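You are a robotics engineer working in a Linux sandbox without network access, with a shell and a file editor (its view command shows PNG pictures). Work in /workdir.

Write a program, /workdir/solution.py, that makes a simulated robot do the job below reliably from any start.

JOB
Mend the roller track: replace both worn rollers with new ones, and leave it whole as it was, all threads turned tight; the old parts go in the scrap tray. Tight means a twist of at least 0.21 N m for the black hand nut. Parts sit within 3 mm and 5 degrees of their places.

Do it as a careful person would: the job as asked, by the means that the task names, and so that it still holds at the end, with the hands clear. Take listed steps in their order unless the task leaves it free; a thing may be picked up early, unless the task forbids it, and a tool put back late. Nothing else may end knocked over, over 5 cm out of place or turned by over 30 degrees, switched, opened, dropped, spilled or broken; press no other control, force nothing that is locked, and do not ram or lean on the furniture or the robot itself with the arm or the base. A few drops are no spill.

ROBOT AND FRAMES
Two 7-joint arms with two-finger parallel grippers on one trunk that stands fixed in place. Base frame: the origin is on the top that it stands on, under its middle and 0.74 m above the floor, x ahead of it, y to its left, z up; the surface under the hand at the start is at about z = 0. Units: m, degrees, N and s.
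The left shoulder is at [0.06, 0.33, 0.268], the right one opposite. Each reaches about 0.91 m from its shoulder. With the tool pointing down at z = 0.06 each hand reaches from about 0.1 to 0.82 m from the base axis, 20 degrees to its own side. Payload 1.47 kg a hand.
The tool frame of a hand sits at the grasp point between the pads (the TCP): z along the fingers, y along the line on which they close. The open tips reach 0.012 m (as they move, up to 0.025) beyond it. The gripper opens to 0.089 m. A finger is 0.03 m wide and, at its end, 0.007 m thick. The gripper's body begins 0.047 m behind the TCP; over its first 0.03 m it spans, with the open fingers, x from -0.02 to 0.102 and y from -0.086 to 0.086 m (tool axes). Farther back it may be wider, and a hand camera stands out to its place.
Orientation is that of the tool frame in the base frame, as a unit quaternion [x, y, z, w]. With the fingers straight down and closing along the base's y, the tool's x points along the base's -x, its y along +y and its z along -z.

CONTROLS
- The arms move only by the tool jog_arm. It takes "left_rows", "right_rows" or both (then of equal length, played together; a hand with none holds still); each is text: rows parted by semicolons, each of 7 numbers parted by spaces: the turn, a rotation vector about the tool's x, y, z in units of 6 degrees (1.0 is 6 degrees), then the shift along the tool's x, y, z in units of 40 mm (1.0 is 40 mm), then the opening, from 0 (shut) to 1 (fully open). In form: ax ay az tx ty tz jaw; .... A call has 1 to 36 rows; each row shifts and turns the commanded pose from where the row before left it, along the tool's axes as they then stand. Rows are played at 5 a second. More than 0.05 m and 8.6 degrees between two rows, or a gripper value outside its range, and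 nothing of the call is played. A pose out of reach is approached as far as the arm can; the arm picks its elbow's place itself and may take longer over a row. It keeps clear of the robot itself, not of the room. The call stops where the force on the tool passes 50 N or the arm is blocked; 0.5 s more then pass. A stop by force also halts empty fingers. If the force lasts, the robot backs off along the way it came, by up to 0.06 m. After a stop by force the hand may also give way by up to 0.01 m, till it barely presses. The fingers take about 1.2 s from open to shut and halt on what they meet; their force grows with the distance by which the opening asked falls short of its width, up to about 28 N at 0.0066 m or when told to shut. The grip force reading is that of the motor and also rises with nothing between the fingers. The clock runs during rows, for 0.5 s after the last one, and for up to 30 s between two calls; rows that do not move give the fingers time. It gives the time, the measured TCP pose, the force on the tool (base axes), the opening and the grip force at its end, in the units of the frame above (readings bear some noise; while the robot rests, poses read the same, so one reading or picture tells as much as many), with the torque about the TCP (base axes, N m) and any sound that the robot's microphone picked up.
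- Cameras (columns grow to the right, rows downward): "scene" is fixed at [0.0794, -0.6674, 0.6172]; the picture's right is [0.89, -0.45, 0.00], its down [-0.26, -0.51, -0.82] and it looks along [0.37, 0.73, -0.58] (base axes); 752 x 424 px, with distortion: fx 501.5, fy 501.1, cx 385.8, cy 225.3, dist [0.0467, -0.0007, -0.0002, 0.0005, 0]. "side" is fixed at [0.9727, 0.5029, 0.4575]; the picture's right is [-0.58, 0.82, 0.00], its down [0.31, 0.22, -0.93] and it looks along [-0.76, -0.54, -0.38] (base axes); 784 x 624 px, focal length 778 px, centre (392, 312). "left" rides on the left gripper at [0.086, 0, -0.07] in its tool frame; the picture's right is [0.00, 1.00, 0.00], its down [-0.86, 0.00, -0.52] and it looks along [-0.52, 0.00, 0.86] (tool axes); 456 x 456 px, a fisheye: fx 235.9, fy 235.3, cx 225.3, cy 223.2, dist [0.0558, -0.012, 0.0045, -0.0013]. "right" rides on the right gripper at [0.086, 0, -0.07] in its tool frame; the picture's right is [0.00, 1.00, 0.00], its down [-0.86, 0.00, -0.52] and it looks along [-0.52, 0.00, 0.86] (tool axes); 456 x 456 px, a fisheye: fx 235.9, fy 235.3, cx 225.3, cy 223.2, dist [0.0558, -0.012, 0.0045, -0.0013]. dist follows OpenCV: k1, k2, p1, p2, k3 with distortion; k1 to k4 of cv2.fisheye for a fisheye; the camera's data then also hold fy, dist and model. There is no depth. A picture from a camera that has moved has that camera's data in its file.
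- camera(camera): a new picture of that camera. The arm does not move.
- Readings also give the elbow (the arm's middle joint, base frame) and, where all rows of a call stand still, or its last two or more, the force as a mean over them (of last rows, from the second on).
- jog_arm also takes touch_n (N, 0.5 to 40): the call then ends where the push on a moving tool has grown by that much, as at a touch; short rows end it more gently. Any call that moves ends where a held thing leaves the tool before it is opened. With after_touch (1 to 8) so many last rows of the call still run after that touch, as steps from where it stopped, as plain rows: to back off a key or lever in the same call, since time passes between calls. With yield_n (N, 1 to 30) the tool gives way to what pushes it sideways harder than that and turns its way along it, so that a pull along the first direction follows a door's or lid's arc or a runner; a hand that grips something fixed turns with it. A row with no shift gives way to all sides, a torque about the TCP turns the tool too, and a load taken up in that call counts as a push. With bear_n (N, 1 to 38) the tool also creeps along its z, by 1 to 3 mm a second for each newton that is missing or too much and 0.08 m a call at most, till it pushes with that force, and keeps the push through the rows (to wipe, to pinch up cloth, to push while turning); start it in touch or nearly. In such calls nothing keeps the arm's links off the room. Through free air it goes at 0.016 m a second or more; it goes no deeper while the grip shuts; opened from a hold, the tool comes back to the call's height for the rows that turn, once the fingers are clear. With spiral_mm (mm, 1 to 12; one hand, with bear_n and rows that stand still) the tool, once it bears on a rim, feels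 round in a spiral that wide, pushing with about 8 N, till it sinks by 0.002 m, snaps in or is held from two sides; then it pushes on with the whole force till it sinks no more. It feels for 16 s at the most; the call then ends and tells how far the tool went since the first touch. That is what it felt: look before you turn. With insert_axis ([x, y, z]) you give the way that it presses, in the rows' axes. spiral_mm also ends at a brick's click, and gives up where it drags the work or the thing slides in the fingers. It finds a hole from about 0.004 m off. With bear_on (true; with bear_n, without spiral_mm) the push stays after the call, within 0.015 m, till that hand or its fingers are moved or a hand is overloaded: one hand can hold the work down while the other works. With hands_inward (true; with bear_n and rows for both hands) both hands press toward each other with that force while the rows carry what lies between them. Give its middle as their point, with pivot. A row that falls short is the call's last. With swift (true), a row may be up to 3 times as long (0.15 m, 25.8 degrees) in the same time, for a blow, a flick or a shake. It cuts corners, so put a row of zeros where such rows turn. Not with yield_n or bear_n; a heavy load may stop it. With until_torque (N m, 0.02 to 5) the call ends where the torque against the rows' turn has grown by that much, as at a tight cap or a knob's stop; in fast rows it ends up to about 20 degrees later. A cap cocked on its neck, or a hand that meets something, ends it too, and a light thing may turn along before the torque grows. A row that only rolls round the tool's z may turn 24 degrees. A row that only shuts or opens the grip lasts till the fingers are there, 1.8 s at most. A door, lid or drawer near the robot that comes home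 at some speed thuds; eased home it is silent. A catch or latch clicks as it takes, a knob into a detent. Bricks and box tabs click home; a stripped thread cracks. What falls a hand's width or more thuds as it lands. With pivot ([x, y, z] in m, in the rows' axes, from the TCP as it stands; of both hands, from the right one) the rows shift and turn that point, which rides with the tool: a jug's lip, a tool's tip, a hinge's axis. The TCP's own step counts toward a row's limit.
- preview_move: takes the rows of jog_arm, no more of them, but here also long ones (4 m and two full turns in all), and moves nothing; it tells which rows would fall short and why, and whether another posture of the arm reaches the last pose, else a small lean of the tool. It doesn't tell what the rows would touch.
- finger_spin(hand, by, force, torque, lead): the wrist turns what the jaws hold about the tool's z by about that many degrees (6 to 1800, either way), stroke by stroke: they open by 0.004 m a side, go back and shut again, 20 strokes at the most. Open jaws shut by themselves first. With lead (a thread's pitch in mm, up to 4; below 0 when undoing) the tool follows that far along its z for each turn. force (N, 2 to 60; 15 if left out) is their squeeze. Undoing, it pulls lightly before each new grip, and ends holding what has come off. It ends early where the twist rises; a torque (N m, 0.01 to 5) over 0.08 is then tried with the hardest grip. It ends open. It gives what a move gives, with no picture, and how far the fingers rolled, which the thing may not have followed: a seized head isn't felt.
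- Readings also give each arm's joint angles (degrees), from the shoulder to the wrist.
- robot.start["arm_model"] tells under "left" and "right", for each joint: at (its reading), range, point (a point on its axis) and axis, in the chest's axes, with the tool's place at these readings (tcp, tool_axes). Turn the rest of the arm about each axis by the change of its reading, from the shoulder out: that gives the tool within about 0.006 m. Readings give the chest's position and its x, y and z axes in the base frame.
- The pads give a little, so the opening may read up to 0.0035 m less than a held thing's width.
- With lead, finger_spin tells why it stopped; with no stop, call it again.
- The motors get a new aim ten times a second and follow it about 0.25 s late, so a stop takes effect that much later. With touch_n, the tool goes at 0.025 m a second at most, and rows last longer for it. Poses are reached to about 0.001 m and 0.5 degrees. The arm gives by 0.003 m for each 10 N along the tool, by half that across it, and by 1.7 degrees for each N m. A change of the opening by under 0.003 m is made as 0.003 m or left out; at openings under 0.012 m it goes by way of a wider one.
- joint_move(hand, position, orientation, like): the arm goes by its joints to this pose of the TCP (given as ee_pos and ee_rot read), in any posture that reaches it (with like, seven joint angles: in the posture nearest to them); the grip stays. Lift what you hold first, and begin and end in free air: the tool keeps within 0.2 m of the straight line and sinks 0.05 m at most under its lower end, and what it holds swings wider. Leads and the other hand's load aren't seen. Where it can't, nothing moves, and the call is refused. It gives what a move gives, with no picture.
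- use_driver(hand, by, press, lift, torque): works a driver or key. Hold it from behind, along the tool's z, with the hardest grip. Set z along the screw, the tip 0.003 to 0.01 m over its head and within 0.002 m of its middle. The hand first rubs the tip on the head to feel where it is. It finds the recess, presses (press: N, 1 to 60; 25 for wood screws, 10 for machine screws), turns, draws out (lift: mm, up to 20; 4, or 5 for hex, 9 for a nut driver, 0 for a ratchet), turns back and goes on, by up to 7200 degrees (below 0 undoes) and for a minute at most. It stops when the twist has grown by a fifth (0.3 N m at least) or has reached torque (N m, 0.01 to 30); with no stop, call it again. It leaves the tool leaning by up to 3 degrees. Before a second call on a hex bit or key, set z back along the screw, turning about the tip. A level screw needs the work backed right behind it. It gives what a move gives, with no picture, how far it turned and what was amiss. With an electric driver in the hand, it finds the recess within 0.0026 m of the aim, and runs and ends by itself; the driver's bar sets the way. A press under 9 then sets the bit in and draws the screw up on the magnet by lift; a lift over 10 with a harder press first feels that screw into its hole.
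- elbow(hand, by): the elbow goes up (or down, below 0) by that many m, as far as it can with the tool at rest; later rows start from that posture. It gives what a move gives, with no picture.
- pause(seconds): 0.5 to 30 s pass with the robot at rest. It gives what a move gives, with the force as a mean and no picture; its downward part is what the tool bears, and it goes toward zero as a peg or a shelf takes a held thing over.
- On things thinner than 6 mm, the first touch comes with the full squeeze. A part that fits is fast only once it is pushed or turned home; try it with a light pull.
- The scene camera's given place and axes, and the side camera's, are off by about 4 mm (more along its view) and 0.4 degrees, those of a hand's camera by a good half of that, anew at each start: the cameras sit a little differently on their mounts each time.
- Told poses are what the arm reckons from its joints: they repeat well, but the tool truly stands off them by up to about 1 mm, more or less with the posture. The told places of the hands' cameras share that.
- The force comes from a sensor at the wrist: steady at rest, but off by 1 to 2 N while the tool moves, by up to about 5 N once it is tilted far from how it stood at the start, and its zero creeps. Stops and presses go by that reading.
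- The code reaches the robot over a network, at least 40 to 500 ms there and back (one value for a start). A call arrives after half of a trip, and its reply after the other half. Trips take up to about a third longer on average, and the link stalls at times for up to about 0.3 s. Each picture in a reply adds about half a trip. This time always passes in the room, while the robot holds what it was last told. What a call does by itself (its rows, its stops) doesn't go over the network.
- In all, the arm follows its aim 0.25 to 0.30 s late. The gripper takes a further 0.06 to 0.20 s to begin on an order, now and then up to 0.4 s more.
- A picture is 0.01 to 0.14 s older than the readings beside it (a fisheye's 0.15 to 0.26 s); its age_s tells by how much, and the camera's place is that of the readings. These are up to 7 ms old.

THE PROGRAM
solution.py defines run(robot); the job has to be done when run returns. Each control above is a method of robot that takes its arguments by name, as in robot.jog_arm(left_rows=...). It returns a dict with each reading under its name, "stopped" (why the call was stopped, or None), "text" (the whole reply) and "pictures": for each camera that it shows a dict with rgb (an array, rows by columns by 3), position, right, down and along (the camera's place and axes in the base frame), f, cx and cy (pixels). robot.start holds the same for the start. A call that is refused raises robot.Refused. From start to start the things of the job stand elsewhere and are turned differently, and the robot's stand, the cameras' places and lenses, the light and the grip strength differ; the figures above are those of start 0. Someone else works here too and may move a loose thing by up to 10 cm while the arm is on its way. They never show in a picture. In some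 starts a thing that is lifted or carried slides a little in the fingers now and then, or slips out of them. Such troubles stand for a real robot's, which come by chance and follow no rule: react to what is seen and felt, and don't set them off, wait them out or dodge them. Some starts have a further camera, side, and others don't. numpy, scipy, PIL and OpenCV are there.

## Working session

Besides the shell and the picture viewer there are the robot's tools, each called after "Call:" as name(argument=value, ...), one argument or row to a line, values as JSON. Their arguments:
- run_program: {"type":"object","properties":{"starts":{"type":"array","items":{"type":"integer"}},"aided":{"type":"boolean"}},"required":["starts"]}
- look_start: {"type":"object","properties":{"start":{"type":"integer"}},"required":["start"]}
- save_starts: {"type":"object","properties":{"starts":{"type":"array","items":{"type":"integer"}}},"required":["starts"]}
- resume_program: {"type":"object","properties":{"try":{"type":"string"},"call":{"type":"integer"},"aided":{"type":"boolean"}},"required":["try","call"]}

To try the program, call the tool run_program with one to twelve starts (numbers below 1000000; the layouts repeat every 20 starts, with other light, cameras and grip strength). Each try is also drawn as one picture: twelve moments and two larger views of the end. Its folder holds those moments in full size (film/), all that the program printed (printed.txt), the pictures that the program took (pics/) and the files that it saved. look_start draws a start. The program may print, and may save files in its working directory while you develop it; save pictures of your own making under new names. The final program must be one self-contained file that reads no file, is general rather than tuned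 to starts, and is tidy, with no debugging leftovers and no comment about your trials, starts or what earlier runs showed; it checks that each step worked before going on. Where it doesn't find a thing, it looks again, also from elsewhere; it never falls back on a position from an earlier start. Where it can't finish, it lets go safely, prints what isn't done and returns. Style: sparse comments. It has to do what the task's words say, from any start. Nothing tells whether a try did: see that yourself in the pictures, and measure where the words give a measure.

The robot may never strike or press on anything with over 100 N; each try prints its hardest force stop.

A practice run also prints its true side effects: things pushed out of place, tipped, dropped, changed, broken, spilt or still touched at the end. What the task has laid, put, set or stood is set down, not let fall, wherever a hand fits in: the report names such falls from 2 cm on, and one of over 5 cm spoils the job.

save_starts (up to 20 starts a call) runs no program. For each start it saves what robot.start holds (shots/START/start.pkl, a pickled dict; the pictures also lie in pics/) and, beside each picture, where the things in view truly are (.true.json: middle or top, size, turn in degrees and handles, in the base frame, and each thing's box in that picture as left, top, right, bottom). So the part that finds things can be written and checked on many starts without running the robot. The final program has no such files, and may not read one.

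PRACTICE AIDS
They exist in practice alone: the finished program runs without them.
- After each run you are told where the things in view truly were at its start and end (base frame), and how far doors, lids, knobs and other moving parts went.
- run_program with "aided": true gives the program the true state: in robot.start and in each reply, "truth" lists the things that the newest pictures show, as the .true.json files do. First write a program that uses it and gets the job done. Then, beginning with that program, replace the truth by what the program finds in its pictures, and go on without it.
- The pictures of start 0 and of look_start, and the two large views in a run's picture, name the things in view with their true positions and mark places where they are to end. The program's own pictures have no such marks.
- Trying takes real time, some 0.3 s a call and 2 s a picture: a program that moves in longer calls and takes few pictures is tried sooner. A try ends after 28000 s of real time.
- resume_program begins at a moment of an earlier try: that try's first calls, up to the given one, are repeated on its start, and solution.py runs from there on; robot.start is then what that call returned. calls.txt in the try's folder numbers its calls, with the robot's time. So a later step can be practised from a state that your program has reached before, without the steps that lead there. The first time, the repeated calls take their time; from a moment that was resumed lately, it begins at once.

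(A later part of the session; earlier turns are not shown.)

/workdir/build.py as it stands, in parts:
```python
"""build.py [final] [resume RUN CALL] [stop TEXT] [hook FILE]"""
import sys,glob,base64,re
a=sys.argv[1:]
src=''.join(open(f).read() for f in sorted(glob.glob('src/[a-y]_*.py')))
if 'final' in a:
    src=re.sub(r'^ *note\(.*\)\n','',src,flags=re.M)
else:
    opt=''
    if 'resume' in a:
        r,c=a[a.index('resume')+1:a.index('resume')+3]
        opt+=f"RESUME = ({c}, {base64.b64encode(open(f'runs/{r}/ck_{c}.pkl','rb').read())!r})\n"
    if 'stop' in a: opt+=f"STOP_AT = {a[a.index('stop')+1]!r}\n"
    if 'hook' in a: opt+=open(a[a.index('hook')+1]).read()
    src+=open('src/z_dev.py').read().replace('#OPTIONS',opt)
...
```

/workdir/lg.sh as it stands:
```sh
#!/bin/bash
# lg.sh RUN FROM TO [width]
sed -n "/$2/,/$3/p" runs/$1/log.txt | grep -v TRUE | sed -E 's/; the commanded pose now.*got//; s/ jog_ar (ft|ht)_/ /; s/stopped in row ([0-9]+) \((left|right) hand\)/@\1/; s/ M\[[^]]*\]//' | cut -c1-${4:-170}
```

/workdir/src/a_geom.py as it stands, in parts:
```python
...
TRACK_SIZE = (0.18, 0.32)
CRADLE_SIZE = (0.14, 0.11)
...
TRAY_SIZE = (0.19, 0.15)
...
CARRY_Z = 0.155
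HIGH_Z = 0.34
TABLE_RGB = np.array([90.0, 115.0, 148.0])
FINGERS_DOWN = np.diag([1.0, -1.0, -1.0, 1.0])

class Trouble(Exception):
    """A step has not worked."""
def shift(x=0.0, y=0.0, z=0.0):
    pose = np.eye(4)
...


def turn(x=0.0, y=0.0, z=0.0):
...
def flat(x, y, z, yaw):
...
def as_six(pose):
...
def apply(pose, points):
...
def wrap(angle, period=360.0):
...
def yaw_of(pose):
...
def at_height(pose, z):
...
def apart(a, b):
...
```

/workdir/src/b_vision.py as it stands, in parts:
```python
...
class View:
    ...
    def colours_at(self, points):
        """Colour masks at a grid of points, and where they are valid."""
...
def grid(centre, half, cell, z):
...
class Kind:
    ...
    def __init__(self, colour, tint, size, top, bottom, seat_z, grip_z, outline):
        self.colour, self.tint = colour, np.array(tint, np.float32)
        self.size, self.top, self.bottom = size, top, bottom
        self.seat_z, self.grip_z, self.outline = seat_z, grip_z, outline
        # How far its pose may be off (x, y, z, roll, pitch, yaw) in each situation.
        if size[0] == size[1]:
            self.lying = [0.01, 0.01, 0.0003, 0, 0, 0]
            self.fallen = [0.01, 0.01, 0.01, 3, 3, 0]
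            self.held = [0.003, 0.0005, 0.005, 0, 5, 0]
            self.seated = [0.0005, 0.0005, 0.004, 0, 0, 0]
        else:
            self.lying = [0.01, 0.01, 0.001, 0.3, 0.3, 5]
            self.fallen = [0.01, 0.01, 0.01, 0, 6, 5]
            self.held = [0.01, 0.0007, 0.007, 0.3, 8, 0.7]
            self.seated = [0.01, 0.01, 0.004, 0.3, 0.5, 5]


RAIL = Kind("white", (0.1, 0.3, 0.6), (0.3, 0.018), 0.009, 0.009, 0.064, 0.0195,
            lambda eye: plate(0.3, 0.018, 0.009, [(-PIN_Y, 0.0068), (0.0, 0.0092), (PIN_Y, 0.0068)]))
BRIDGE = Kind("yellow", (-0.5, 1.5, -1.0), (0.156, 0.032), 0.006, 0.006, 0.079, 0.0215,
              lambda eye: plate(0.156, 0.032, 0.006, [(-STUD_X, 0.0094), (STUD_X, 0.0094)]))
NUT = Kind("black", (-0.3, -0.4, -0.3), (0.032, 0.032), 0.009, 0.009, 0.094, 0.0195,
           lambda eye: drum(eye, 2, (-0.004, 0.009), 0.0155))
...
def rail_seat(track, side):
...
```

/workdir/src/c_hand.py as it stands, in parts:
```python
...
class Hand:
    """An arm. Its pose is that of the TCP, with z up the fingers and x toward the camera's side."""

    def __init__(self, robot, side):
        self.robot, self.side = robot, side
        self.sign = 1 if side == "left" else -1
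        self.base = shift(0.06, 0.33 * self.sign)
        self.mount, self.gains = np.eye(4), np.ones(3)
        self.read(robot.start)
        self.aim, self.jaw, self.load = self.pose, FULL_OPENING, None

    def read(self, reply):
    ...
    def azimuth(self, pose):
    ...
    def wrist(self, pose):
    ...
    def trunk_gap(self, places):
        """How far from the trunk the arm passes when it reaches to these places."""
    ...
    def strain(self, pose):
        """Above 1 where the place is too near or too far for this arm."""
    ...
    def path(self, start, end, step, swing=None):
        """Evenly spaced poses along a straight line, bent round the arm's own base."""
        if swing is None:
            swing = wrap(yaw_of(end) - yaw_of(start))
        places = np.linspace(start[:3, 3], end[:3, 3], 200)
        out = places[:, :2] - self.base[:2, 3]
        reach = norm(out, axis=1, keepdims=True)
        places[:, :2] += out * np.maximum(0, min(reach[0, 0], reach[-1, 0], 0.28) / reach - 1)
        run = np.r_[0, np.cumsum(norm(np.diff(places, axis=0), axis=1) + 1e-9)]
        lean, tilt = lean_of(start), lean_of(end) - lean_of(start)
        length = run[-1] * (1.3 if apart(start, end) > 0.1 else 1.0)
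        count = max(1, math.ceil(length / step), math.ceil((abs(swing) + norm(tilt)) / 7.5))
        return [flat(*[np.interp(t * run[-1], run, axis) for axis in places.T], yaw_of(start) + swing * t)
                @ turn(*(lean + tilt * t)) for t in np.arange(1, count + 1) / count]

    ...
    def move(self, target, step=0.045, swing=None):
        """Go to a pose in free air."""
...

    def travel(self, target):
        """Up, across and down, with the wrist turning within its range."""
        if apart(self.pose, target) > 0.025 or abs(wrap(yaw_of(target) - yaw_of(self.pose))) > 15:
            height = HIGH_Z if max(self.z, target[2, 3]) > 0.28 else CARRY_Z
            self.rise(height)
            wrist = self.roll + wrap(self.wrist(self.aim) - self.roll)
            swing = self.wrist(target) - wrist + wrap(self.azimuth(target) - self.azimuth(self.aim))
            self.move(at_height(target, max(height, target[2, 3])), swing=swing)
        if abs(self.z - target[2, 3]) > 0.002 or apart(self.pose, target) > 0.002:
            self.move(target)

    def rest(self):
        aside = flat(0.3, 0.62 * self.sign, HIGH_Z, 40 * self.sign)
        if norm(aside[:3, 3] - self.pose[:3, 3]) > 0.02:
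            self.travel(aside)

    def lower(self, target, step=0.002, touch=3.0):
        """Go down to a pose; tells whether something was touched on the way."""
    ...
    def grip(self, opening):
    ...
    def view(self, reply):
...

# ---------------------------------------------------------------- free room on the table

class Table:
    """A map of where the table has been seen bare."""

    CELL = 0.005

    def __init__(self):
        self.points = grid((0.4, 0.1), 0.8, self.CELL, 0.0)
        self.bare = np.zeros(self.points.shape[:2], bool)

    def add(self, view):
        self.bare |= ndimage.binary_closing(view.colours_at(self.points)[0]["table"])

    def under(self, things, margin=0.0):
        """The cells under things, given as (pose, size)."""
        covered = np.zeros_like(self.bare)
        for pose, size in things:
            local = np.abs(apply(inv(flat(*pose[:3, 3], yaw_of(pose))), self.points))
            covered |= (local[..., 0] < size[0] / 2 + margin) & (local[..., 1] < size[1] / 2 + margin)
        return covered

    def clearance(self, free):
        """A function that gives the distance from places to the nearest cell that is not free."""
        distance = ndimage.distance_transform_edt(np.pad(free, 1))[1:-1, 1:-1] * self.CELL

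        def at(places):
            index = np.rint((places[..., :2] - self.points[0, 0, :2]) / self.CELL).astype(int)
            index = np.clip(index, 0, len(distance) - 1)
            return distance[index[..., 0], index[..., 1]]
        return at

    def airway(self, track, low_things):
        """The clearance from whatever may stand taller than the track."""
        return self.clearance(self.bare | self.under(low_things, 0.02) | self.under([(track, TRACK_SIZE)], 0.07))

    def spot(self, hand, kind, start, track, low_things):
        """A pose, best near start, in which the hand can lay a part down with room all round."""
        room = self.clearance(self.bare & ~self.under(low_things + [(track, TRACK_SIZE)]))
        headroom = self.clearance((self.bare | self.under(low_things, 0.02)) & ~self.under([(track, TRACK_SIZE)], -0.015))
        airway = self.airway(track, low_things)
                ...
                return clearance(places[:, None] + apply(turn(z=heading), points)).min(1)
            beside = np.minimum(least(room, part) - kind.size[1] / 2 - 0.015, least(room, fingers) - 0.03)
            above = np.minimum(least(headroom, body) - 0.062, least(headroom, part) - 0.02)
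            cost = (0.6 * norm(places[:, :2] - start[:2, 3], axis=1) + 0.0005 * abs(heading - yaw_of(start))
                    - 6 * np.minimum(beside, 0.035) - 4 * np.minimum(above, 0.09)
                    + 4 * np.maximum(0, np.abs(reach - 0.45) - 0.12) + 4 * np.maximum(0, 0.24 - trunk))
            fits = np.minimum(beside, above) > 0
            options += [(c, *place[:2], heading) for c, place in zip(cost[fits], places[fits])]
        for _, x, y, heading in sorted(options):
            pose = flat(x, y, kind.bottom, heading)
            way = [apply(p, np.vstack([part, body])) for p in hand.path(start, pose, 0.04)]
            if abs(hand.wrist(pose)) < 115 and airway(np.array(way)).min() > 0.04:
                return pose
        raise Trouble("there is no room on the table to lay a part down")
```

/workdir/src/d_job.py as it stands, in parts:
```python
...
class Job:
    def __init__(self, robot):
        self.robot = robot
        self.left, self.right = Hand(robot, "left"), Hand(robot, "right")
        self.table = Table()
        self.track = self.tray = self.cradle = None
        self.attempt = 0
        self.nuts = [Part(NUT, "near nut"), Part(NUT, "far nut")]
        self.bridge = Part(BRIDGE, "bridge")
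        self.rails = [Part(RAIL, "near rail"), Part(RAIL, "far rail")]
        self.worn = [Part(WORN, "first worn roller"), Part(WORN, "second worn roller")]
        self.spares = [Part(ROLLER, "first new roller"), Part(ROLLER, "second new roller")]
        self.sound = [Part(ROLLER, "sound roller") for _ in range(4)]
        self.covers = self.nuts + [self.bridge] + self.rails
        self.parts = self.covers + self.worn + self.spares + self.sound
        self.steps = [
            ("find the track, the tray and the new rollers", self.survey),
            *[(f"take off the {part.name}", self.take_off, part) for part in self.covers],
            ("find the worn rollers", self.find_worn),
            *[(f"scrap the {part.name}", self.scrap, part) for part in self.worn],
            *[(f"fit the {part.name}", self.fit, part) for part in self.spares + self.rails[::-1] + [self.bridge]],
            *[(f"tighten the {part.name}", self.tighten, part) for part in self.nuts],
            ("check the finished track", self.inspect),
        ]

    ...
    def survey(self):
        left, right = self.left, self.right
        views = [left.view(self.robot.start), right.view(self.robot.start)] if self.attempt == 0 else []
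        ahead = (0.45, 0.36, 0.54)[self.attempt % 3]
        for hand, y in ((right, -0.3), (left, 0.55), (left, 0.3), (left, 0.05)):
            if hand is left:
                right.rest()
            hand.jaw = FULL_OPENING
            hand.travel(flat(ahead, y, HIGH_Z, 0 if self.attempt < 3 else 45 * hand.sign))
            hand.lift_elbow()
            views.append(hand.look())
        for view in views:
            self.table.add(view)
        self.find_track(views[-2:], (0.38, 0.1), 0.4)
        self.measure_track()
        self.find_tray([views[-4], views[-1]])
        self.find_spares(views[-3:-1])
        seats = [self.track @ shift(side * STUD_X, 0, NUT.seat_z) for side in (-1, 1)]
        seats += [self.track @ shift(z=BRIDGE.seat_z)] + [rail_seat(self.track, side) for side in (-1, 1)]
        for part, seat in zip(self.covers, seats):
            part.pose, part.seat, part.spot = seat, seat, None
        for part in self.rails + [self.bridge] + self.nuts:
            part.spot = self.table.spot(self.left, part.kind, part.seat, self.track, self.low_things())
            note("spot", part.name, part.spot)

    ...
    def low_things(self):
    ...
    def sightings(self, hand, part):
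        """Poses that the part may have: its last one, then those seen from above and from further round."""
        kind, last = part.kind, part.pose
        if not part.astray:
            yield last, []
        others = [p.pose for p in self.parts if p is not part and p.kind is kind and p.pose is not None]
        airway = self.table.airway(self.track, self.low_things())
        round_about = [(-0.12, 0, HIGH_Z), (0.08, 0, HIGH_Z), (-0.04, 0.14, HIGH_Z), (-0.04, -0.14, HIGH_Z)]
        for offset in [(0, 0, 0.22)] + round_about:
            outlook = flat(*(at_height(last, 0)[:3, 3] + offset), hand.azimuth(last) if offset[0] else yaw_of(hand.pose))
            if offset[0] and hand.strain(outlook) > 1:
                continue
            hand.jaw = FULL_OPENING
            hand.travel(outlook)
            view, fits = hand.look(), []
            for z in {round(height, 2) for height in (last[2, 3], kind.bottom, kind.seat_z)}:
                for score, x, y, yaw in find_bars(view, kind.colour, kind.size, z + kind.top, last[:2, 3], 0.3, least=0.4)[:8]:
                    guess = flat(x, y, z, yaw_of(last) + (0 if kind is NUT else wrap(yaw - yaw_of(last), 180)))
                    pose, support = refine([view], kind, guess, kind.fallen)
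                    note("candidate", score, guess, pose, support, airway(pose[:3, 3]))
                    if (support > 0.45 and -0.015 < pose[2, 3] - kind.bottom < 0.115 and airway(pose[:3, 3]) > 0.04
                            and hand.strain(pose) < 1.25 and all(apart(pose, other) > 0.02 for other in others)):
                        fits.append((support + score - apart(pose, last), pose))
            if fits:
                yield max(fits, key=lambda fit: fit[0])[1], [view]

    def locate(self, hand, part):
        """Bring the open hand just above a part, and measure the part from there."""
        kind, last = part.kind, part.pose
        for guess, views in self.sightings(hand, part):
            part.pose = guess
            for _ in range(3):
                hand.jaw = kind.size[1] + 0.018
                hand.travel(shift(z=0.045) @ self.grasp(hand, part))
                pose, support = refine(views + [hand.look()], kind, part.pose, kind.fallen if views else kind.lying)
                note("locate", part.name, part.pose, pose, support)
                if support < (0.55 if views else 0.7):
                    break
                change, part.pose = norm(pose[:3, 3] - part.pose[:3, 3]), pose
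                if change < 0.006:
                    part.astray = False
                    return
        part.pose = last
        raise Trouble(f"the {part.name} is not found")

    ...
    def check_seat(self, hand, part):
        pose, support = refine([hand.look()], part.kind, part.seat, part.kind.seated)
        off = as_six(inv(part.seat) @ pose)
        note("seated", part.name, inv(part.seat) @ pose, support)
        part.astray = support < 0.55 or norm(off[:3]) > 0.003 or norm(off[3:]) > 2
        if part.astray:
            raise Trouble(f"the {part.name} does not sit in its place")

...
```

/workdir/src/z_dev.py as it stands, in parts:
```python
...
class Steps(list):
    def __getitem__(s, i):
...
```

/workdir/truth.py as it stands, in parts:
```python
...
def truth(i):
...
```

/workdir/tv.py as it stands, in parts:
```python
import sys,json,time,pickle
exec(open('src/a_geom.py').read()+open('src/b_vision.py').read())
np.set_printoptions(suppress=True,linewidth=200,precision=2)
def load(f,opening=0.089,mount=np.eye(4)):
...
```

```bash
cd /workdir && ./lg.sh 011_start9 'STEP take off the bridge' 'STEP take off the near rail' 170 | sed -n '9,32p'; ./lg.sh 011_start18 'STEP take off the far rail' 'STEP find the worn' 170 | sed -n '9,30p'; grep -h '## seated\|## inspect' runs/011*/log.txt | awk '{print $2,$3,$4,$5,$NF}' | sort | awk '{k=$1" "$2" "$3" "$4; if($1=="seated"){gsub(/<.*/,"",k); a[k]=a[k]" "$NF}} END{for(k in a)print k,a[k]}'; grep -h '## inspect\|## orange' runs/011*/log.txt
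```

```text
75 [527] l rows=1 <328.6 100.2 100.5 | 0.1 -0.2 -0.5> F[-1.1, -0.3, 0.5] w0.0321 g28 q[-10 151  40]  
77 [528] l camera  <328.7 100.1 100.4 | 0.1 -0.2 -0.5> F[-0.8, -0.3, 0.8] w0.0321 g28 q[-10 151  40]  
78 [532] l rows=7 <328.6 100.5 150.0 | 0.1 -0.2 -0.5> F[-0.9, -0.3, -1.0] w0.0321 g28 q[-16 148  41]  
79 [533] l rows=1 <328.2 99.7 154.7 | 0.1 -0.2 -0.5> F[-0.8, -0.3, -1.0] w0.0321 g28 q[-17 147  41]  
80 [537] l rows=18 <181.9 649.4 153.3 | 0.0 0.1 0.2> F[-0.8, -0.6, -1.2] w0.0321 g28 q[-43 146 -35]  
81 [538] l rows=1 <184.9 650.2 154.9 | -0.1 -0.0 -0.2> F[-0.8, 0.0, -0.9] w0.0321 g28 q[-43 146 -35]  
82 [540] l rows=2 <184.9 649.8 72.8 | -0.1 -0.0 -0.2> F[-1.1, -0.1, -0.7] w0.0321 g29 q[-35 150 -33]  
84 [541] l camera  <185.0 649.6 72.4 | 0.0 0.0 -0.2> F[-1.2, -0.1, -0.8] w0.0321 g28 q[-35 150 -32]  
## in hand bridge <0.6 0.0 -21.4 | 0.0 0.0 0.0> <0.5 0.1 -21.3 | -0.0 0.3 0.2> 1.000
##    level <0.5 0.1 -21.4 | 0.0 0.0 0.2> 0.946
85 [545] l rows=8,touch_n=3.0 <186.3 651.2 41.5 | 0.0 0.0 -0.2> F[-0.4, -0.1, 5.0] w0.016 g28 q[-31 151 -31] @8: the held thing left the tool; the commanded pose is now t
## TROUBLE take off the bridge the bridge has slipped out of the fingers
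86 [547] l rows=1 <185.1 650.4 41.1 | 0.0 0.0 -0.2> F[-0.9, -0.1, 0.9] w0.028 g0 q[-31 151 -31]  
87 [549] l rows=8 <185.3 650.1 154.3 | 0.0 -0.1 -0.2> F[-0.8, -0.3, 0.8] w0.028 g0 q[-42 146 -35]  
## STEP take off the bridge at call 87 cpu 13.281
88 [551] l rows=2 <186.0 651.0 220.1 | -0.1 0.1 -0.2> F[-0.9, -0.2, 0.6] w0.0888 g0 q[-45 139 -37]  
90 [553] l camera  <186.0 651.0 220.0 | -0.1 0.1 -0.2> F[-1.0, -0.4, 0.6] w0.0888 g0 q[-45 139 -37]  
## candidate 0.471 <188.3 651.2 80.0 | 0.0 0.0 -3.1> <186.3 650.9 4.7 | -0.0 -0.3 -0.0> 0.990 0.200
## candidate 0.779 <188.3 651.2 10.0 | 0.0 0.0 -3.1> <185.8 650.9 0.9 | 0.1 2.4 -0.0> 1.000 0.200
91 [557] l rows=4 <186.7 650.5 67.6 | -0.2 2.4 0.1> F[-0.4, -1.0, 0.6] w0.05 g0 q[-31 150 -32]  
93 [558] l camera  <186.2 650.8 67.7 | 0.0 2.3 0.1> F[-1.1, -0.5, 0.6] w0.05 g0 q[-31 150 -32]  
## locate bridge <185.8 650.9 0.9 | 0.1 2.4 -0.0> <186.3 650.9 5.3 | 0.1 0.0 0.0> 0.986
94 [560] l rows=1 <186.5 650.6 61.5 | 0.1 0.0 0.0> F[-0.7, 0.3, 0.6] w0.05 g0 q[-32 151 -33]  
95 [563] l rows=7,touch_n=4.0 <185.9 650.6 26.8 | 0.2 0.1 0.0> F[-1.1, -0.4, 1.0] w0.05 g0 q[-29 151 -30]  
115 [559] l rows=1 <488.2 49.5 83.7 | -0.2 -0.0 -90.2> F[1.7, 0.7, 0.7] w0.0179 g28 q[ 19 118 -60]  
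117 [560] l camera  <488.2 49.5 83.7 | -0.2 -0.0 -90.2> F[2.1, 0.8, 0.9] w0.0179 g28 q[ 19 118 -60]  
118 [562] l rows=7 <488.0 49.3 134.0 | -0.2 -0.0 -90.3> F[-0.5, 0.4, 0.4] w0.0 g19 q[ 14 115 -59] @7: the held thing left the tool; the commanded pose is now the measured
## TROUBLE take off the far rail the far rail has slipped out of the fingers
119 [564] l rows=1 <488.0 49.5 133.6 | -0.2 -0.0 -90.3> F[-0.4, 0.2, 0.3] w0.012 g0 q[ 14 115 -59]  
120 [565] l rows=2 <487.9 49.6 155.3 | -0.2 -0.0 -90.3> F[-0.3, 0.1, 0.3] w0.012 g0 q[ 12 114 -59]  
## STEP take off the far rail at call 120 cpu 11.535
121 [566] l rows=2 <487.3 49.7 220.3 | -0.0 0.2 -90.3> F[-0.7, 0.3, 0.0] w0.0596 g0 q[  8 108 -58]  
123 [567] l camera  <488.7 49.1 220.1 | 0.2 0.0 -90.3> F[-0.2, 0.2, 0.4] w0.0888 g0 q[  9 108 -58]  
## candidate 0.949 <488.0 49.3 60.0 | 0.0 0.0 -90.0> <488.3 49.8 63.7 | -0.0 -0.1 -90.0> 0.966 0.129
## candidate 0.741 <594.0 85.3 60.0 | 0.0 0.0 -88.0> <588.9 85.7 68.0 | 0.0 1.6 -87.1> 0.393 0.025
## candidate 0.665 <376.0 39.3 60.0 | 0.0 0.0 -90.0> <374.7 47.6 54.6 | -0.0 -0.3 -90.0> 0.769 0.242
## candidate 0.537 <420.0 345.3 60.0 | 0.0 0.0 -8.0> <423.7 352.3 58.1 | 0.0 -0.7 -12.2> 0.490 0.182
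## candidate 0.495 <778.0 191.3 60.0 | 0.0 0.0 -90.0> <784.8 192.6 56.2 | 0.0 -2.0 -90.6> 0.293 0.000
## candidate 0.929 <488.0 35.3 10.0 | 0.0 0.0 -90.0> <488.2 44.6 30.8 | -0.0 -7.8 -89.9> 0.517 0.130
## candidate 0.732 <352.0 35.3 10.0 | 0.0 0.0 -90.0> <355.2 36.5 15.7 | -0.0 2.3 -91.3> 0.716 0.264
## candidate 0.697 <618.0 55.3 10.0 | 0.0 0.0 -88.0> <611.3 58.7 20.0 | 0.1 -5.3 -90.1> 0.322 0.010
## candidate 0.528 <614.0 273.3 10.0 | 0.0 0.0 -90.0> <610.8 264.4 -1.1 | 0.5 -13.8 -94.0> 0.271 0.000
## candidate 0.519 <488.0 245.3 10.0 | 0.0 0.0 -90.0> <488.0 234.3 33.6 | -0.0 -9.8 -89.8> 0.407 0.120
## candidate 0.474 <352.0 247.3 10.0 | 0.0 0.0 -90.0> <351.9 250.7 13.1 | 0.0 0.2 -89.3> 0.394 0.244
## candidate 0.472 <682.0 -96.7 10.0 | 0.0 0.0 -10.0> <683.2 -97.4 7.0 | -0.0 -2.7 -9.3> 0.287 0.005
## candidate 0.429 <780.0 213.3 10.0 | 0.0 0.0 -90.0> <767.4 208.2 35.7 | -0.2 4.3 -94.1> 0.392 0.000
seated near nut   1.000 1.000 1.000 0.952 0.976 0.976 0.976 0.976 0.976
seated far rail   0.915 0.935 0.849 0.944 0.925 0.953 0.877 0.934 0.943
seated far nut   0.976 0.976 1.000 0.976 0.952 0.976 0.976 1.000 1.000
seated second new roller  0.756 0.768 0.780 0.780 0.780 0.780 0.793 0.805 0.805 0.866
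seated bridge   0.942 0.952 0.904 0.952 0.962 0.923 0.894 0.923 0.913
seated near rail   0.934 0.935 0.880 0.868 0.906 0.906 0.935 0.925 0.953 0.912
seated first new roller  0.768 0.768 0.768 0.780 0.780 0.780 0.780 0.793 0.817
## orange [1.000 1.000 0.000 1.000 0.000 1.000]
## orange [1.000 1.000 0.941 0.980 1.000 1.000]
## inspect [1.000 0.976 0.548 0.814 0.831]
## orange [1.000 1.000 0.000 1.000 0.000 1.000]
## orange [1.000 1.000 0.769 0.975 1.000 1.000]
## inspect [1.000 0.952 0.548 0.814 0.814]
## orange [1.000 1.000 0.000 1.000 0.000 1.000]
## orange [1.000 1.000 0.649 1.000 1.000 1.000]
## inspect [0.976 0.976 0.538 0.814 0.822]
## orange [1.000 1.000 0.000 1.000 0.000 1.000]
## orange [1.000 1.000 0.955 0.907 1.000 1.000]
## inspect [0.976 1.000 0.558 0.814 0.814]
## orange [1.000 1.000 0.000 1.000 0.000 1.000]
## orange [1.000 1.000 0.912 0.952 1.000 1.000]
## inspect [1.000 0.976 0.558 0.814 0.805]
## orange [1.000 1.000 0.000 1.000 0.000 1.000]
## orange [1.000 1.000 0.642 0.952 1.000 1.000]
## inspect [0.976 0.976 0.558 0.814 0.814]
## orange [1.000 1.000 0.000 1.000 0.000 1.000]
## orange [1.000 1.000 0.807 0.955 1.000 1.000]
## inspect [1.000 0.976 0.558 0.814 0.814]
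## orange [1.000 1.000 0.000 1.000 0.000 1.000]
## orange [1.000 1.000 0.898 0.834 1.000 1.000]
## inspect [1.000 0.976 0.548 0.814 0.814]
## orange [1.000 1.000 0.000 1.000 0.000 1.000]
## orange [1.000 1.000 0.798 0.975 1.000 1.000]
## inspect [1.000 0.976 0.558 0.814 0.822]
```

```bash
cd /workdir && ls runs/011_start12/*.pkl; cat > t7.py <<'E'
import zlib,pickle,glob,sys,time
src=''.join(open(f).read() for f in sorted(glob.glob('src/[a-y]_*.py')))
exec(src)
def note(*a): pass
class H(Hand):
    def __init__(s): s.base=shift(0.06,0.33)
run='runs/011_start12'
cks=sorted(glob.glob(run+'/ck_*.pkl'),key=lambda f:int(f.split('_')[-1][:-4]))
root,objs=pickle.loads(zlib.decompress(open(cks[1],'rb').read()))
J=[d for c,d in objs.values() if c=='Job'][0]; T=Table(); T.bare=[d for c,d in objs.values() if c=='Table'][0]['bare']
low=[(J['tray'],TRAY_SIZE),(J['cradle'],CRADLE_SIZE)]; tr=J['track']
im=np.dstack([T.bare*120]*3).astype(np.uint8); im[T.under(low+[(tr,TRACK_SIZE)])]=(0,0,200)
air=T.airway(tr,low)
for x in (0.22,0.28,0.34,0.40): print(x,[round(float(air(np.array([x,y,0]))),3) for y in np.arange(-0.1,0.6,0.05)])
im=cv2.resize(im[60:270,40:][::-1,::-1],None,fx=2,fy=2,interpolation=0)
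s=cv2.imread(run+'/pics/000_scene.png')
cv2.imwrite('my/a.png',np.hstack([im,cv2.resize(s,None,fx=420/s.shape[0],fy=420/s.shape[0])]))
E
python3 t7.py; grep '## spot' runs/011_start12/log.txt | head -3; grep -h '## seated' runs/011*/log.txt | grep nut | cut -c10-50 | paste - - -
```

```text
runs/011_start12/ck_0.pkl
runs/011_start12/ck_128.pkl
runs/011_start12/ck_159.pkl
runs/011_start12/ck_32.pkl
runs/011_start12/ck_63.pkl
runs/011_start12/ck_95.pkl
0.22 [0.146, 0.177, 0.175, 0.18, 0.197, 0.187, 0.152, 0.121, 0.104, 0.1, 0.114, 0.139, 0.173, 0.21]
0.28 [0.177, 0.166, 0.165, 0.165, 0.165, 0.165, 0.165, 0.139, 0.115, 0.11, 0.111, 0.128, 0.159, 0.198]
0.34 [0.123, 0.106, 0.105, 0.105, 0.105, 0.105, 0.105, 0.099, 0.061, 0.05, 0.052, 0.082, 0.125, 0.172]
0.4 [0.079, 0.047, 0.045, 0.045, 0.045, 0.045, 0.045, 0.045, 0.035, 0.0, 0.015, 0.065, 0.115, 0.165]
## spot near rail <425.0 -160.0 9.0 | 0.0 0.0 -30.0>
## spot near rail <425.0 -160.0 9.0 | 0.0 0.0 -30.0>
## spot near rail <425.0 -160.0 9.0 | 0.0 0.0 -30.0>
 near nut <0.1 0.1 -0.0 | 0.0 0.0 0.0> 0.	 far nut <0.1 -0.2 -0.2 | 0.0 0.0 0.0> 0.	 near nut <0.2 0.2 -0.5 | 0.0 0.0 0.0> 0.
 far nut <0.1 -0.0 -0.0 | 0.0 0.0 0.0> 1.	 near nut <0.1 -0.1 0.1 | 0.0 0.0 -0.0> 0	 far nut <0.1 -0.1 0.1 | 0.0 0.0 -0.0> 0.
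 near nut <0.1 -0.0 -0.4 | 0.0 0.0 0.0> 0	 far nut <0.1 0.0 -0.3 | 0.0 0.0 0.0> 1.0	 near nut <0.1 -0.2 -0.1 | 0.0 0.0 0.0> 0
 far nut <-0.0 -0.1 0.2 | 0.0 0.0 0.0> 0.	 near nut <0.0 -0.3 0.2 | 0.0 0.0 -0.0> 1	 far nut <-0.0 0.8 0.4 | 0.0 0.0 -0.0> 1.
 near nut <0.0 0.1 -0.5 | 0.0 0.0 -0.0> 1	 far nut <-0.1 -0.2 -0.0 | 0.0 0.0 -0.0> 	 near nut <-0.0 -0.1 -0.3 | 0.0 0.0 -0.0>
 far nut <-0.0 -0.0 -0.1 | 0.0 0.0 -0.0> 	 near nut <0.1 0.0 -0.0 | 0.0 0.0 -0.0> 0	 far nut <0.1 0.2 -0.0 | 0.0 0.0 -0.0> 0.
```

View /workdir/my/a.png

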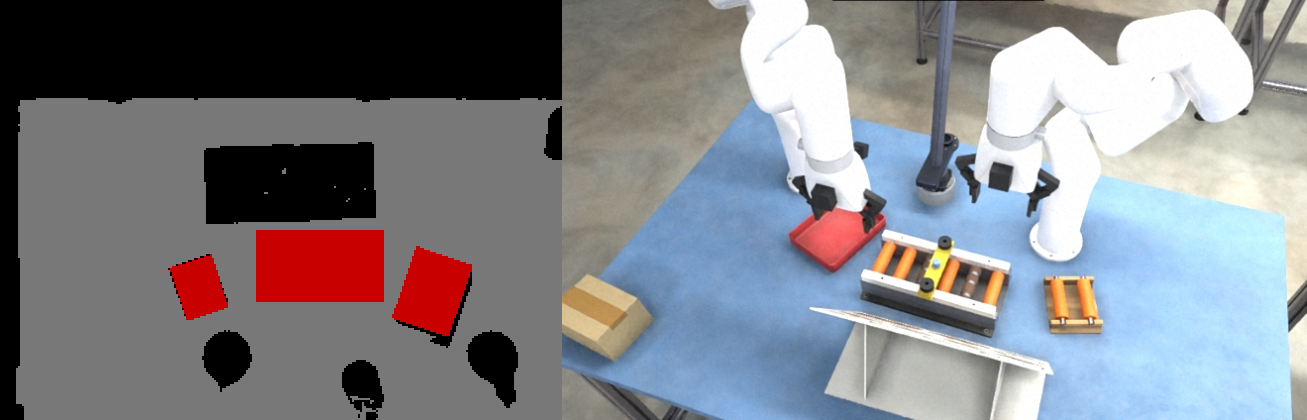

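```bash
cd /workdir && python3 - <<'E'
c=open('src/c_hand.py').read()
old=c[c.index("        for _, x, y, heading in sorted(options):"):c.index('        raise Trouble("there is no room')]
new='''        carried = np.vstack([part, body])
        margin = min(0.04, airway(apply(start, carried)).min() - 0.01, airway(apply(track, CORNERS)).min())
        for _, x, y, heading in sorted(options):
            pose = flat(x, y, kind.bottom, heading)
            way = [apply(between, carried) for between in hand.path(start, pose, 0.04)]
            if abs(hand.wrist(pose)) < 115 and airway(np.array(way)).min() > margin:
                return pose
'''
new='''        best, least_cost = None, math.inf
        for cost, x, y, heading in sorted(options):
            if cost > least_cost:
                break
            pose = flat(x, y, kind.bottom, heading)
            if abs(hand.wrist(pose)) < 115:
                way = [apply(between, np.vstack([part, body])) for between in hand.path(start, pose, 0.04)]
                margin = airway(np.array(way)).min()
                cost += 3 * max(0, 0.04 - margin)
                if margin > 0.012 and cost < least_cost:
                    best, least_cost = pose, cost
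        if best is None:
            raise Trouble("there is no room on the table to lay a part down")
        return best
'''
c=c.replace(old+'        raise Trouble("there is no room on the table to lay a part down")\n',new)
open('src/c_hand.py','w').write(c)
b=open('src/b_vision.py').read()
b=b.replace("self.seated = [0.01, 0.01, 0.004, 0.3, 0.5, 5]","self.seated = [0.005, 0.005, 0, 0, 0.5, 3]")
open('src/b_vision.py','w').write(b)
d=open('src/d_job.py').read()
d=d.replace('''        off = as_six(inv(part.seat) @ pose)
        note("seated", part.name, inv(part.seat) @ pose, support)
        part.astray = support < 0.55 or norm(off[:3]) > 0.003 or norm(off[3:]) > 2
''','''        ends = [(side * part.kind.size[0] / 2, 0, 0) for side in (-1, 1)]
        note("seated", part.name, inv(part.seat) @ pose, support)
        part.astray = support < 0.55 or norm(apply(pose, ends) - apply(part.seat, ends), axis=1).max() > 0.003
''')
d=d.replace('''                if change < 0.006:
                    part.astray = False
''','''                if change < 0.006:
                    part.astray, part.blocked = False, part.blocked if apart(pose, last) < 0.02 else 0
''')
open('src/d_job.py','w').write(d)
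E
cat >> t7.py <<'E'
im=np.dstack([T.bare*120]*3).astype(np.uint8); im[T.under(low+[(tr,TRACK_SIZE)])]=(0,0,200)
for k,seat in ((RAIL,rail_seat(tr,-1)),(RAIL,rail_seat(tr,1)),(BRIDGE,tr),(NUT,tr@shift(-.059)),(NUT,tr@shift(.059))):
    t=time.time(); s=T.spot(H(),k,seat,tr,low); low+=[(s,k.size),(s,(0.04,0.09))]; print(s[:2,3].round(3),round(yaw_of(s)),round(time.time()-t,1))
E
python3 t7.py | tail -5
cat > hook_drop.py <<'E'
import random
def hook(job):
    rng = random.Random(str(job.robot.start['left_ee_pos']) + 'SEED')
    done = set()
    def want(phase):
        key = (list.__getitem__(job.steps, 0)[0], phase)
        if key in done: return False
        done.add(key)
        return rng.random() < PROB
    def drop(hand):
        part, hand.load = hand.load, None
        note('DROP', part.name, hand.pose)
        hand.grip(part.kind.size[1] + 0.008); hand.load = part; hand.jaw = 0.02 if part.kind is BRIDGE else 0.01
        hand.width = 0.0; hand.load = None
        part.pose, part.astray = flat(*hand.pose[:2, 3], part.pose[2, 3], yaw_of(hand.pose)), True
        hand.jaw = part.kind.size[1] + 0.008
        raise Trouble('test drop')
    rise, down, inh = Hand.rise, Job.touch_down, Job.in_hand
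    def my_rise(s, z, step=0.03):
        if s.load and step == 0.008 and want('lift'):
            s.move(shift(rng.uniform(-.002, .002), rng.uniform(-.002, .002), 0) @ at_height(s.aim, s.z + rng.uniform(0.02, 0.034)) if s.load.kind not in (RAIL, BRIDGE) or s.z < 0.05 else at_height(s.aim, s.z + rng.uniform(0.02, 0.034)), 0.008); drop(s)
        rise(s, z, step)
    def my_down(s, hand, part, place):
        if want('down'):
            hand.lower(shift(z=rng.uniform(0.02, 0.032)) @ place @ inv(part.grip), 0.005); drop(hand)
        return down(s, hand, part, place)
    def my_inh(s, hand, part):
        inh(s, hand, part)
        if apart(hand.pose, part.seat) < 0.06 and want('insert'):
            hand.move(shift(rng.uniform(-.002, .002), rng.uniform(-.002, .002), 0) @ hand.aim); drop(hand)
    Hand.rise, Job.touch_down, Job.in_hand = my_rise, my_down, my_inh
PROB = 0.5
E
python3 build.py hook hook_drop.py
```

```text
0.28 [0.177, 0.166, 0.165, 0.165, 0.165, 0.165, 0.165, 0.139, 0.115, 0.11, 0.111, 0.128, 0.159, 0.198]
0.34 [0.123, 0.106, 0.105, 0.105, 0.105, 0.105, 0.105, 0.099, 0.061, 0.05, 0.052, 0.082, 0.125, 0.172]
0.4 [0.079, 0.047, 0.045, 0.045, 0.045, 0.045, 0.045, 0.045, 0.035, 0.0, 0.015, 0.065, 0.115, 0.165]
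[0.335 0.515] -80 6.2
[ 0.425 -0.16 ] -30 3.3
1145 linesTraceback (most recent call last):
  File "/workdir/t7.py", line 20, in <module>
    t=time.time(); s=T.spot(H(),k,seat,tr,low); low+=[(s,k.size),(s,(0.04,0.09))]; print(s[:2,3].round(3),round(yaw_of(s)),round(time.time()-t,1))
                     ~~~~~~^^^^^^^^^^^^^^^^^^^
  File "<string>", line 589, in spot
Trouble: there is no room on the table to lay a part down
```

```bash
cd /workdir && python3 - <<'E'
c=open('src/c_hand.py').read()
i=c.index('# ---------------------------------------------------------------- free room on the table')
hand=c[:i]
table='''# ---------------------------------------------------------------- free room on the table

class Table:
    """A map of where the table has been seen bare, and of how far each place is from tall things."""

    CELL = 0.005

    def __init__(self):
        self.points = grid((0.4, 0.1), 0.8, self.CELL, 0.0)
        self.bare = np.zeros(self.points.shape[:2], bool)
        self.airway = np.ones(self.bare.shape)

    def add(self, view):
        self.bare |= ndimage.binary_closing(view.colours_at(self.points)[0]["table"])

    def under(self, things, margin=0.0):
        """The cells under things, given as (pose, size)."""
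        covered = np.zeros_like(self.bare)
        for pose, size in things:
            local = np.abs(apply(inv(flat(*pose[:3, 3], yaw_of(pose))), self.points))
            covered |= (local[..., 0] < size[0] / 2 + margin) & (local[..., 1] < size[1] / 2 + margin)
        return covered

    def clearance(self, free):
        return ndimage.distance_transform_edt(np.pad(free, 1))[1:-1, 1:-1] * self.CELL

    def at(self, clearance, places):
        index = np.rint((places[..., :2] - self.points[0, 0, :2]) / self.CELL).astype(int)
        index = np.clip(index, 0, len(clearance) - 1)
        return clearance[index[..., 0], index[..., 1]]

    def chart_airway(self, track, low_things):
        self.airway = self.clearance(self.bare | self.under(low_things, 0.03) | self.under([(track, TRACK_SIZE)], 0.07))

    def spot(self, hand, kind, start, track, low_things):
        """A pose, best near start, in which the hand can lay a part down with room all round."""
        room = self.clearance(self.bare & ~self.under(low_things + [(track, TRACK_SIZE)]))
        headroom = self.clearance((self.bare | self.under(low_things, 0.03)) & ~self.under([(track, TRACK_SIZE)], -0.015))
        places = self.points[::3, ::3].reshape(-1, 3)
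        reach, trunk = norm(places - hand.base[:3, 3], axis=1), hand.trunk_gap(places)
        usable = (reach > 0.26) & (reach < 0.63) & (places[:, 0] > 0.1) & (trunk > 0.15)
        places, reach, trunk = places[usable], reach[usable], trunk[usable]
        options = []
        for heading in range(-120, 121, 10):
            def least(clearance, points):
                return self.at(clearance, places[:, None] + apply(turn(z=heading), points)).min(1)
            beside = np.minimum(least(room, kind.spine) - kind.size[1] / 2 - 0.015, least(room, FINGERS) - 0.03)
            above = np.minimum(least(headroom, GRIPPER) - 0.062, least(headroom, kind.spine) - 0.02)
            cost = (0.6 * norm(places[:, :2] - start[:2, 3], axis=1) + 0.0005 * abs(heading - yaw_of(start))
                    - 6 * np.minimum(beside, 0.035) - 4 * np.minimum(above, 0.09)
                    + 4 * np.maximum(0, np.abs(reach - 0.45) - 0.12) + 4 * np.maximum(0, 0.24 - trunk))
            fits = np.minimum(beside, above) > 0
            options += [(c, *place[:2], heading) for c, place in zip(cost[fits], places[fits])]
        for _, x, y, heading in sorted(options):
            pose = flat(x, y, kind.bottom, heading)
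            if abs(hand.wrist(pose)) < 115:
                return pose
        raise Trouble("there is no room on the table to lay a part down")


'''
hand=hand.replace('''    def __init__(self, robot, side):
        self.robot, self.side = robot, side
''','''    def __init__(self, robot, side, table):
        self.robot, self.side, self.table = robot, side, table
''')
hand=hand.replace('''        places[:, :2] += out * np.maximum(0, min(reach[0, 0], reach[-1, 0], 0.28) / reach - 1)
''','''        berth = min(reach[0, 0], reach[-1, 0], 0.28 if self.load and self.load.kind is RAIL else 0.25)
        places[:, :2] += out * np.maximum(0, berth / reach - 1)
''')
old=hand[hand.index('    def travel('):hand.index('    def rest(')]
new='''    def travel(self, target):
        """Up, across and down, with the wrist turning within its range; high where tall things are near."""
        if apart(self.pose, target) > 0.025 or abs(wrap(yaw_of(target) - yaw_of(self.pose))) > 15:
            wrist = self.roll + wrap(self.wrist(self.aim) - self.roll)
            swing = self.wrist(target) - wrist + wrap(self.azimuth(target) - self.azimuth(self.aim))
            bulk = np.vstack([GRIPPER, apply(self.load.grip, self.load.kind.spine)]) if self.load else GRIPPER
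            swept = np.array([apply(pose, bulk) for pose in self.path(self.aim, target, 0.03, swing)])
            low = max(self.z, target[2, 3]) < 0.28 and self.table.at(self.table.airway, swept).min() > 0.025
            height = CARRY_Z if low else HIGH_Z
            self.rise(height)
            self.move(at_height(target, max(height, target[2, 3])), swing=swing)
        if abs(self.z - target[2, 3]) > 0.002 or apart(self.pose, target) > 0.002:
            self.move(target)

'''
hand=hand.replace(old,new)
open('src/c_hand.py','w').write('\n'+table+hand.lstrip('\n').rstrip('\n')+'\n')
a=open('src/a_geom.py').read()
a=a.replace('''FINGERS_DOWN = ''','''FINGERS = np.array([(0, y, 0) for y in (-0.025, 0.025)])
GRIPPER = np.array([(x, y, 0) for x in (0.0, 0.06) for y in (-0.035, 0.0, 0.035)])
FINGERS_DOWN = ''')
open('src/a_geom.py','w').write(a)
b=open('src/b_vision.py').read()
b=b.replace('''        # How far its pose''','''        self.spine = np.linspace((-0.5, 0, 0), (0.5, 0, 0), 15) * (size[0] - size[1])
        # How far its pose''')
open('src/b_vision.py','w').write(b.rstrip('\n')+'\n\n')
d=open('src/d_job.py').read()
d=d.replace('''        self.left, self.right = Hand(robot, "left"), Hand(robot, "right")
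        self.table = Table()
''','''        self.table = Table()
        self.left, self.right = Hand(robot, "left", self.table), Hand(robot, "right", self.table)
''')
d=d.replace('''        seats = [self.track @ shift(side''','''        self.table.chart_airway(self.track, self.low_things())
        seats = [self.track @ shift(side''')
d=d.replace('''        airway = self.table.airway(self.track, self.low_things())
''','')
d=d.replace('''                    note("candidate", score, guess, pose, support, airway(pose[:3, 3]))
                    if (support > 0.45 and -0.015 < pose[2, 3] - kind.bottom < 0.115 and airway(pose[:3, 3]) > 0.04
                            and hand.strain(pose) < 1.25 and all(apart(pose, other) > 0.02 for other in others)):
                        fits.append((support + score - apart(pose, last), pose))
''','''                    within_reach = hand.strain(pose) < 1.25 and self.table.at(self.table.airway, pose[:3, 3]) > 0.04
                    if (support > 0.45 and within_reach and -0.015 < pose[2, 3] - kind.bottom < 0.115
                            and all(apart(pose, other) > 0.02 for other in others)):
                        note("candidate", score, guess, pose, support)
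                        fits.append((support + score - apart(pose, last), pose))
''')
open('src/d_job.py','w').write('\n'+d)
E
cat > t7.py <<'E'
import zlib,pickle,glob,sys,time
src=''.join(open(f).read() for f in sorted(glob.glob('src/[a-y]_*.py')))
exec(src)
def note(*a): pass
class H(Hand):
    def __init__(s): s.base=shift(0.06,0.33)
run='runs/011_start12'
cks=sorted(glob.glob(run+'/ck_*.pkl'),key=lambda f:int(f.split('_')[-1][:-4]))
root,objs=pickle.loads(zlib.decompress(open(cks[1],'rb').read()))
J=[d for c,d in objs.values() if c=='Job'][0]; T=Table(); T.bare=[d for c,d in objs.values() if c=='Table'][0]['bare']
low=[(J['tray'],TRAY_SIZE),(J['cradle'],CRADLE_SIZE)]; tr=J['track']
for k,seat in ((RAIL,rail_seat(tr,-1)),(RAIL,rail_seat(tr,1)),(BRIDGE,tr),(NUT,tr@shift(-.059)),(NUT,tr@shift(.059))):
    t=time.time(); s=T.spot(H(),k,seat,tr,low); low+=[(s,k.size),(s,(0.04,0.09))]; print(s[:2,3].round(3),round(yaw_of(s)),round(time.time()-t,1))
from truth import truth
print([t for t in truth(12) if t['name']=='leaflet'])
E
python3 t7.py; python3 build.py hook hook_drop.py
```

```text
[0.275 0.59 ] -40 0.1
[0.41 0.62] -60 0.1
[0.53 0.65] 120 0.2
[0.11  0.635] 40 0.1
[ 0.41  -0.175] -80 0.1
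[{'name': 'leaflet', 'centre': [0.487, 0.175, 0.133], 'size': [0.42, 0.193, 0.265], 'yaw': -88.0, 'tilt': 0, 'foot_top_z': [0.0, 0.265], 'box': [62, 175, 317, 334]}]
1136 lines
```

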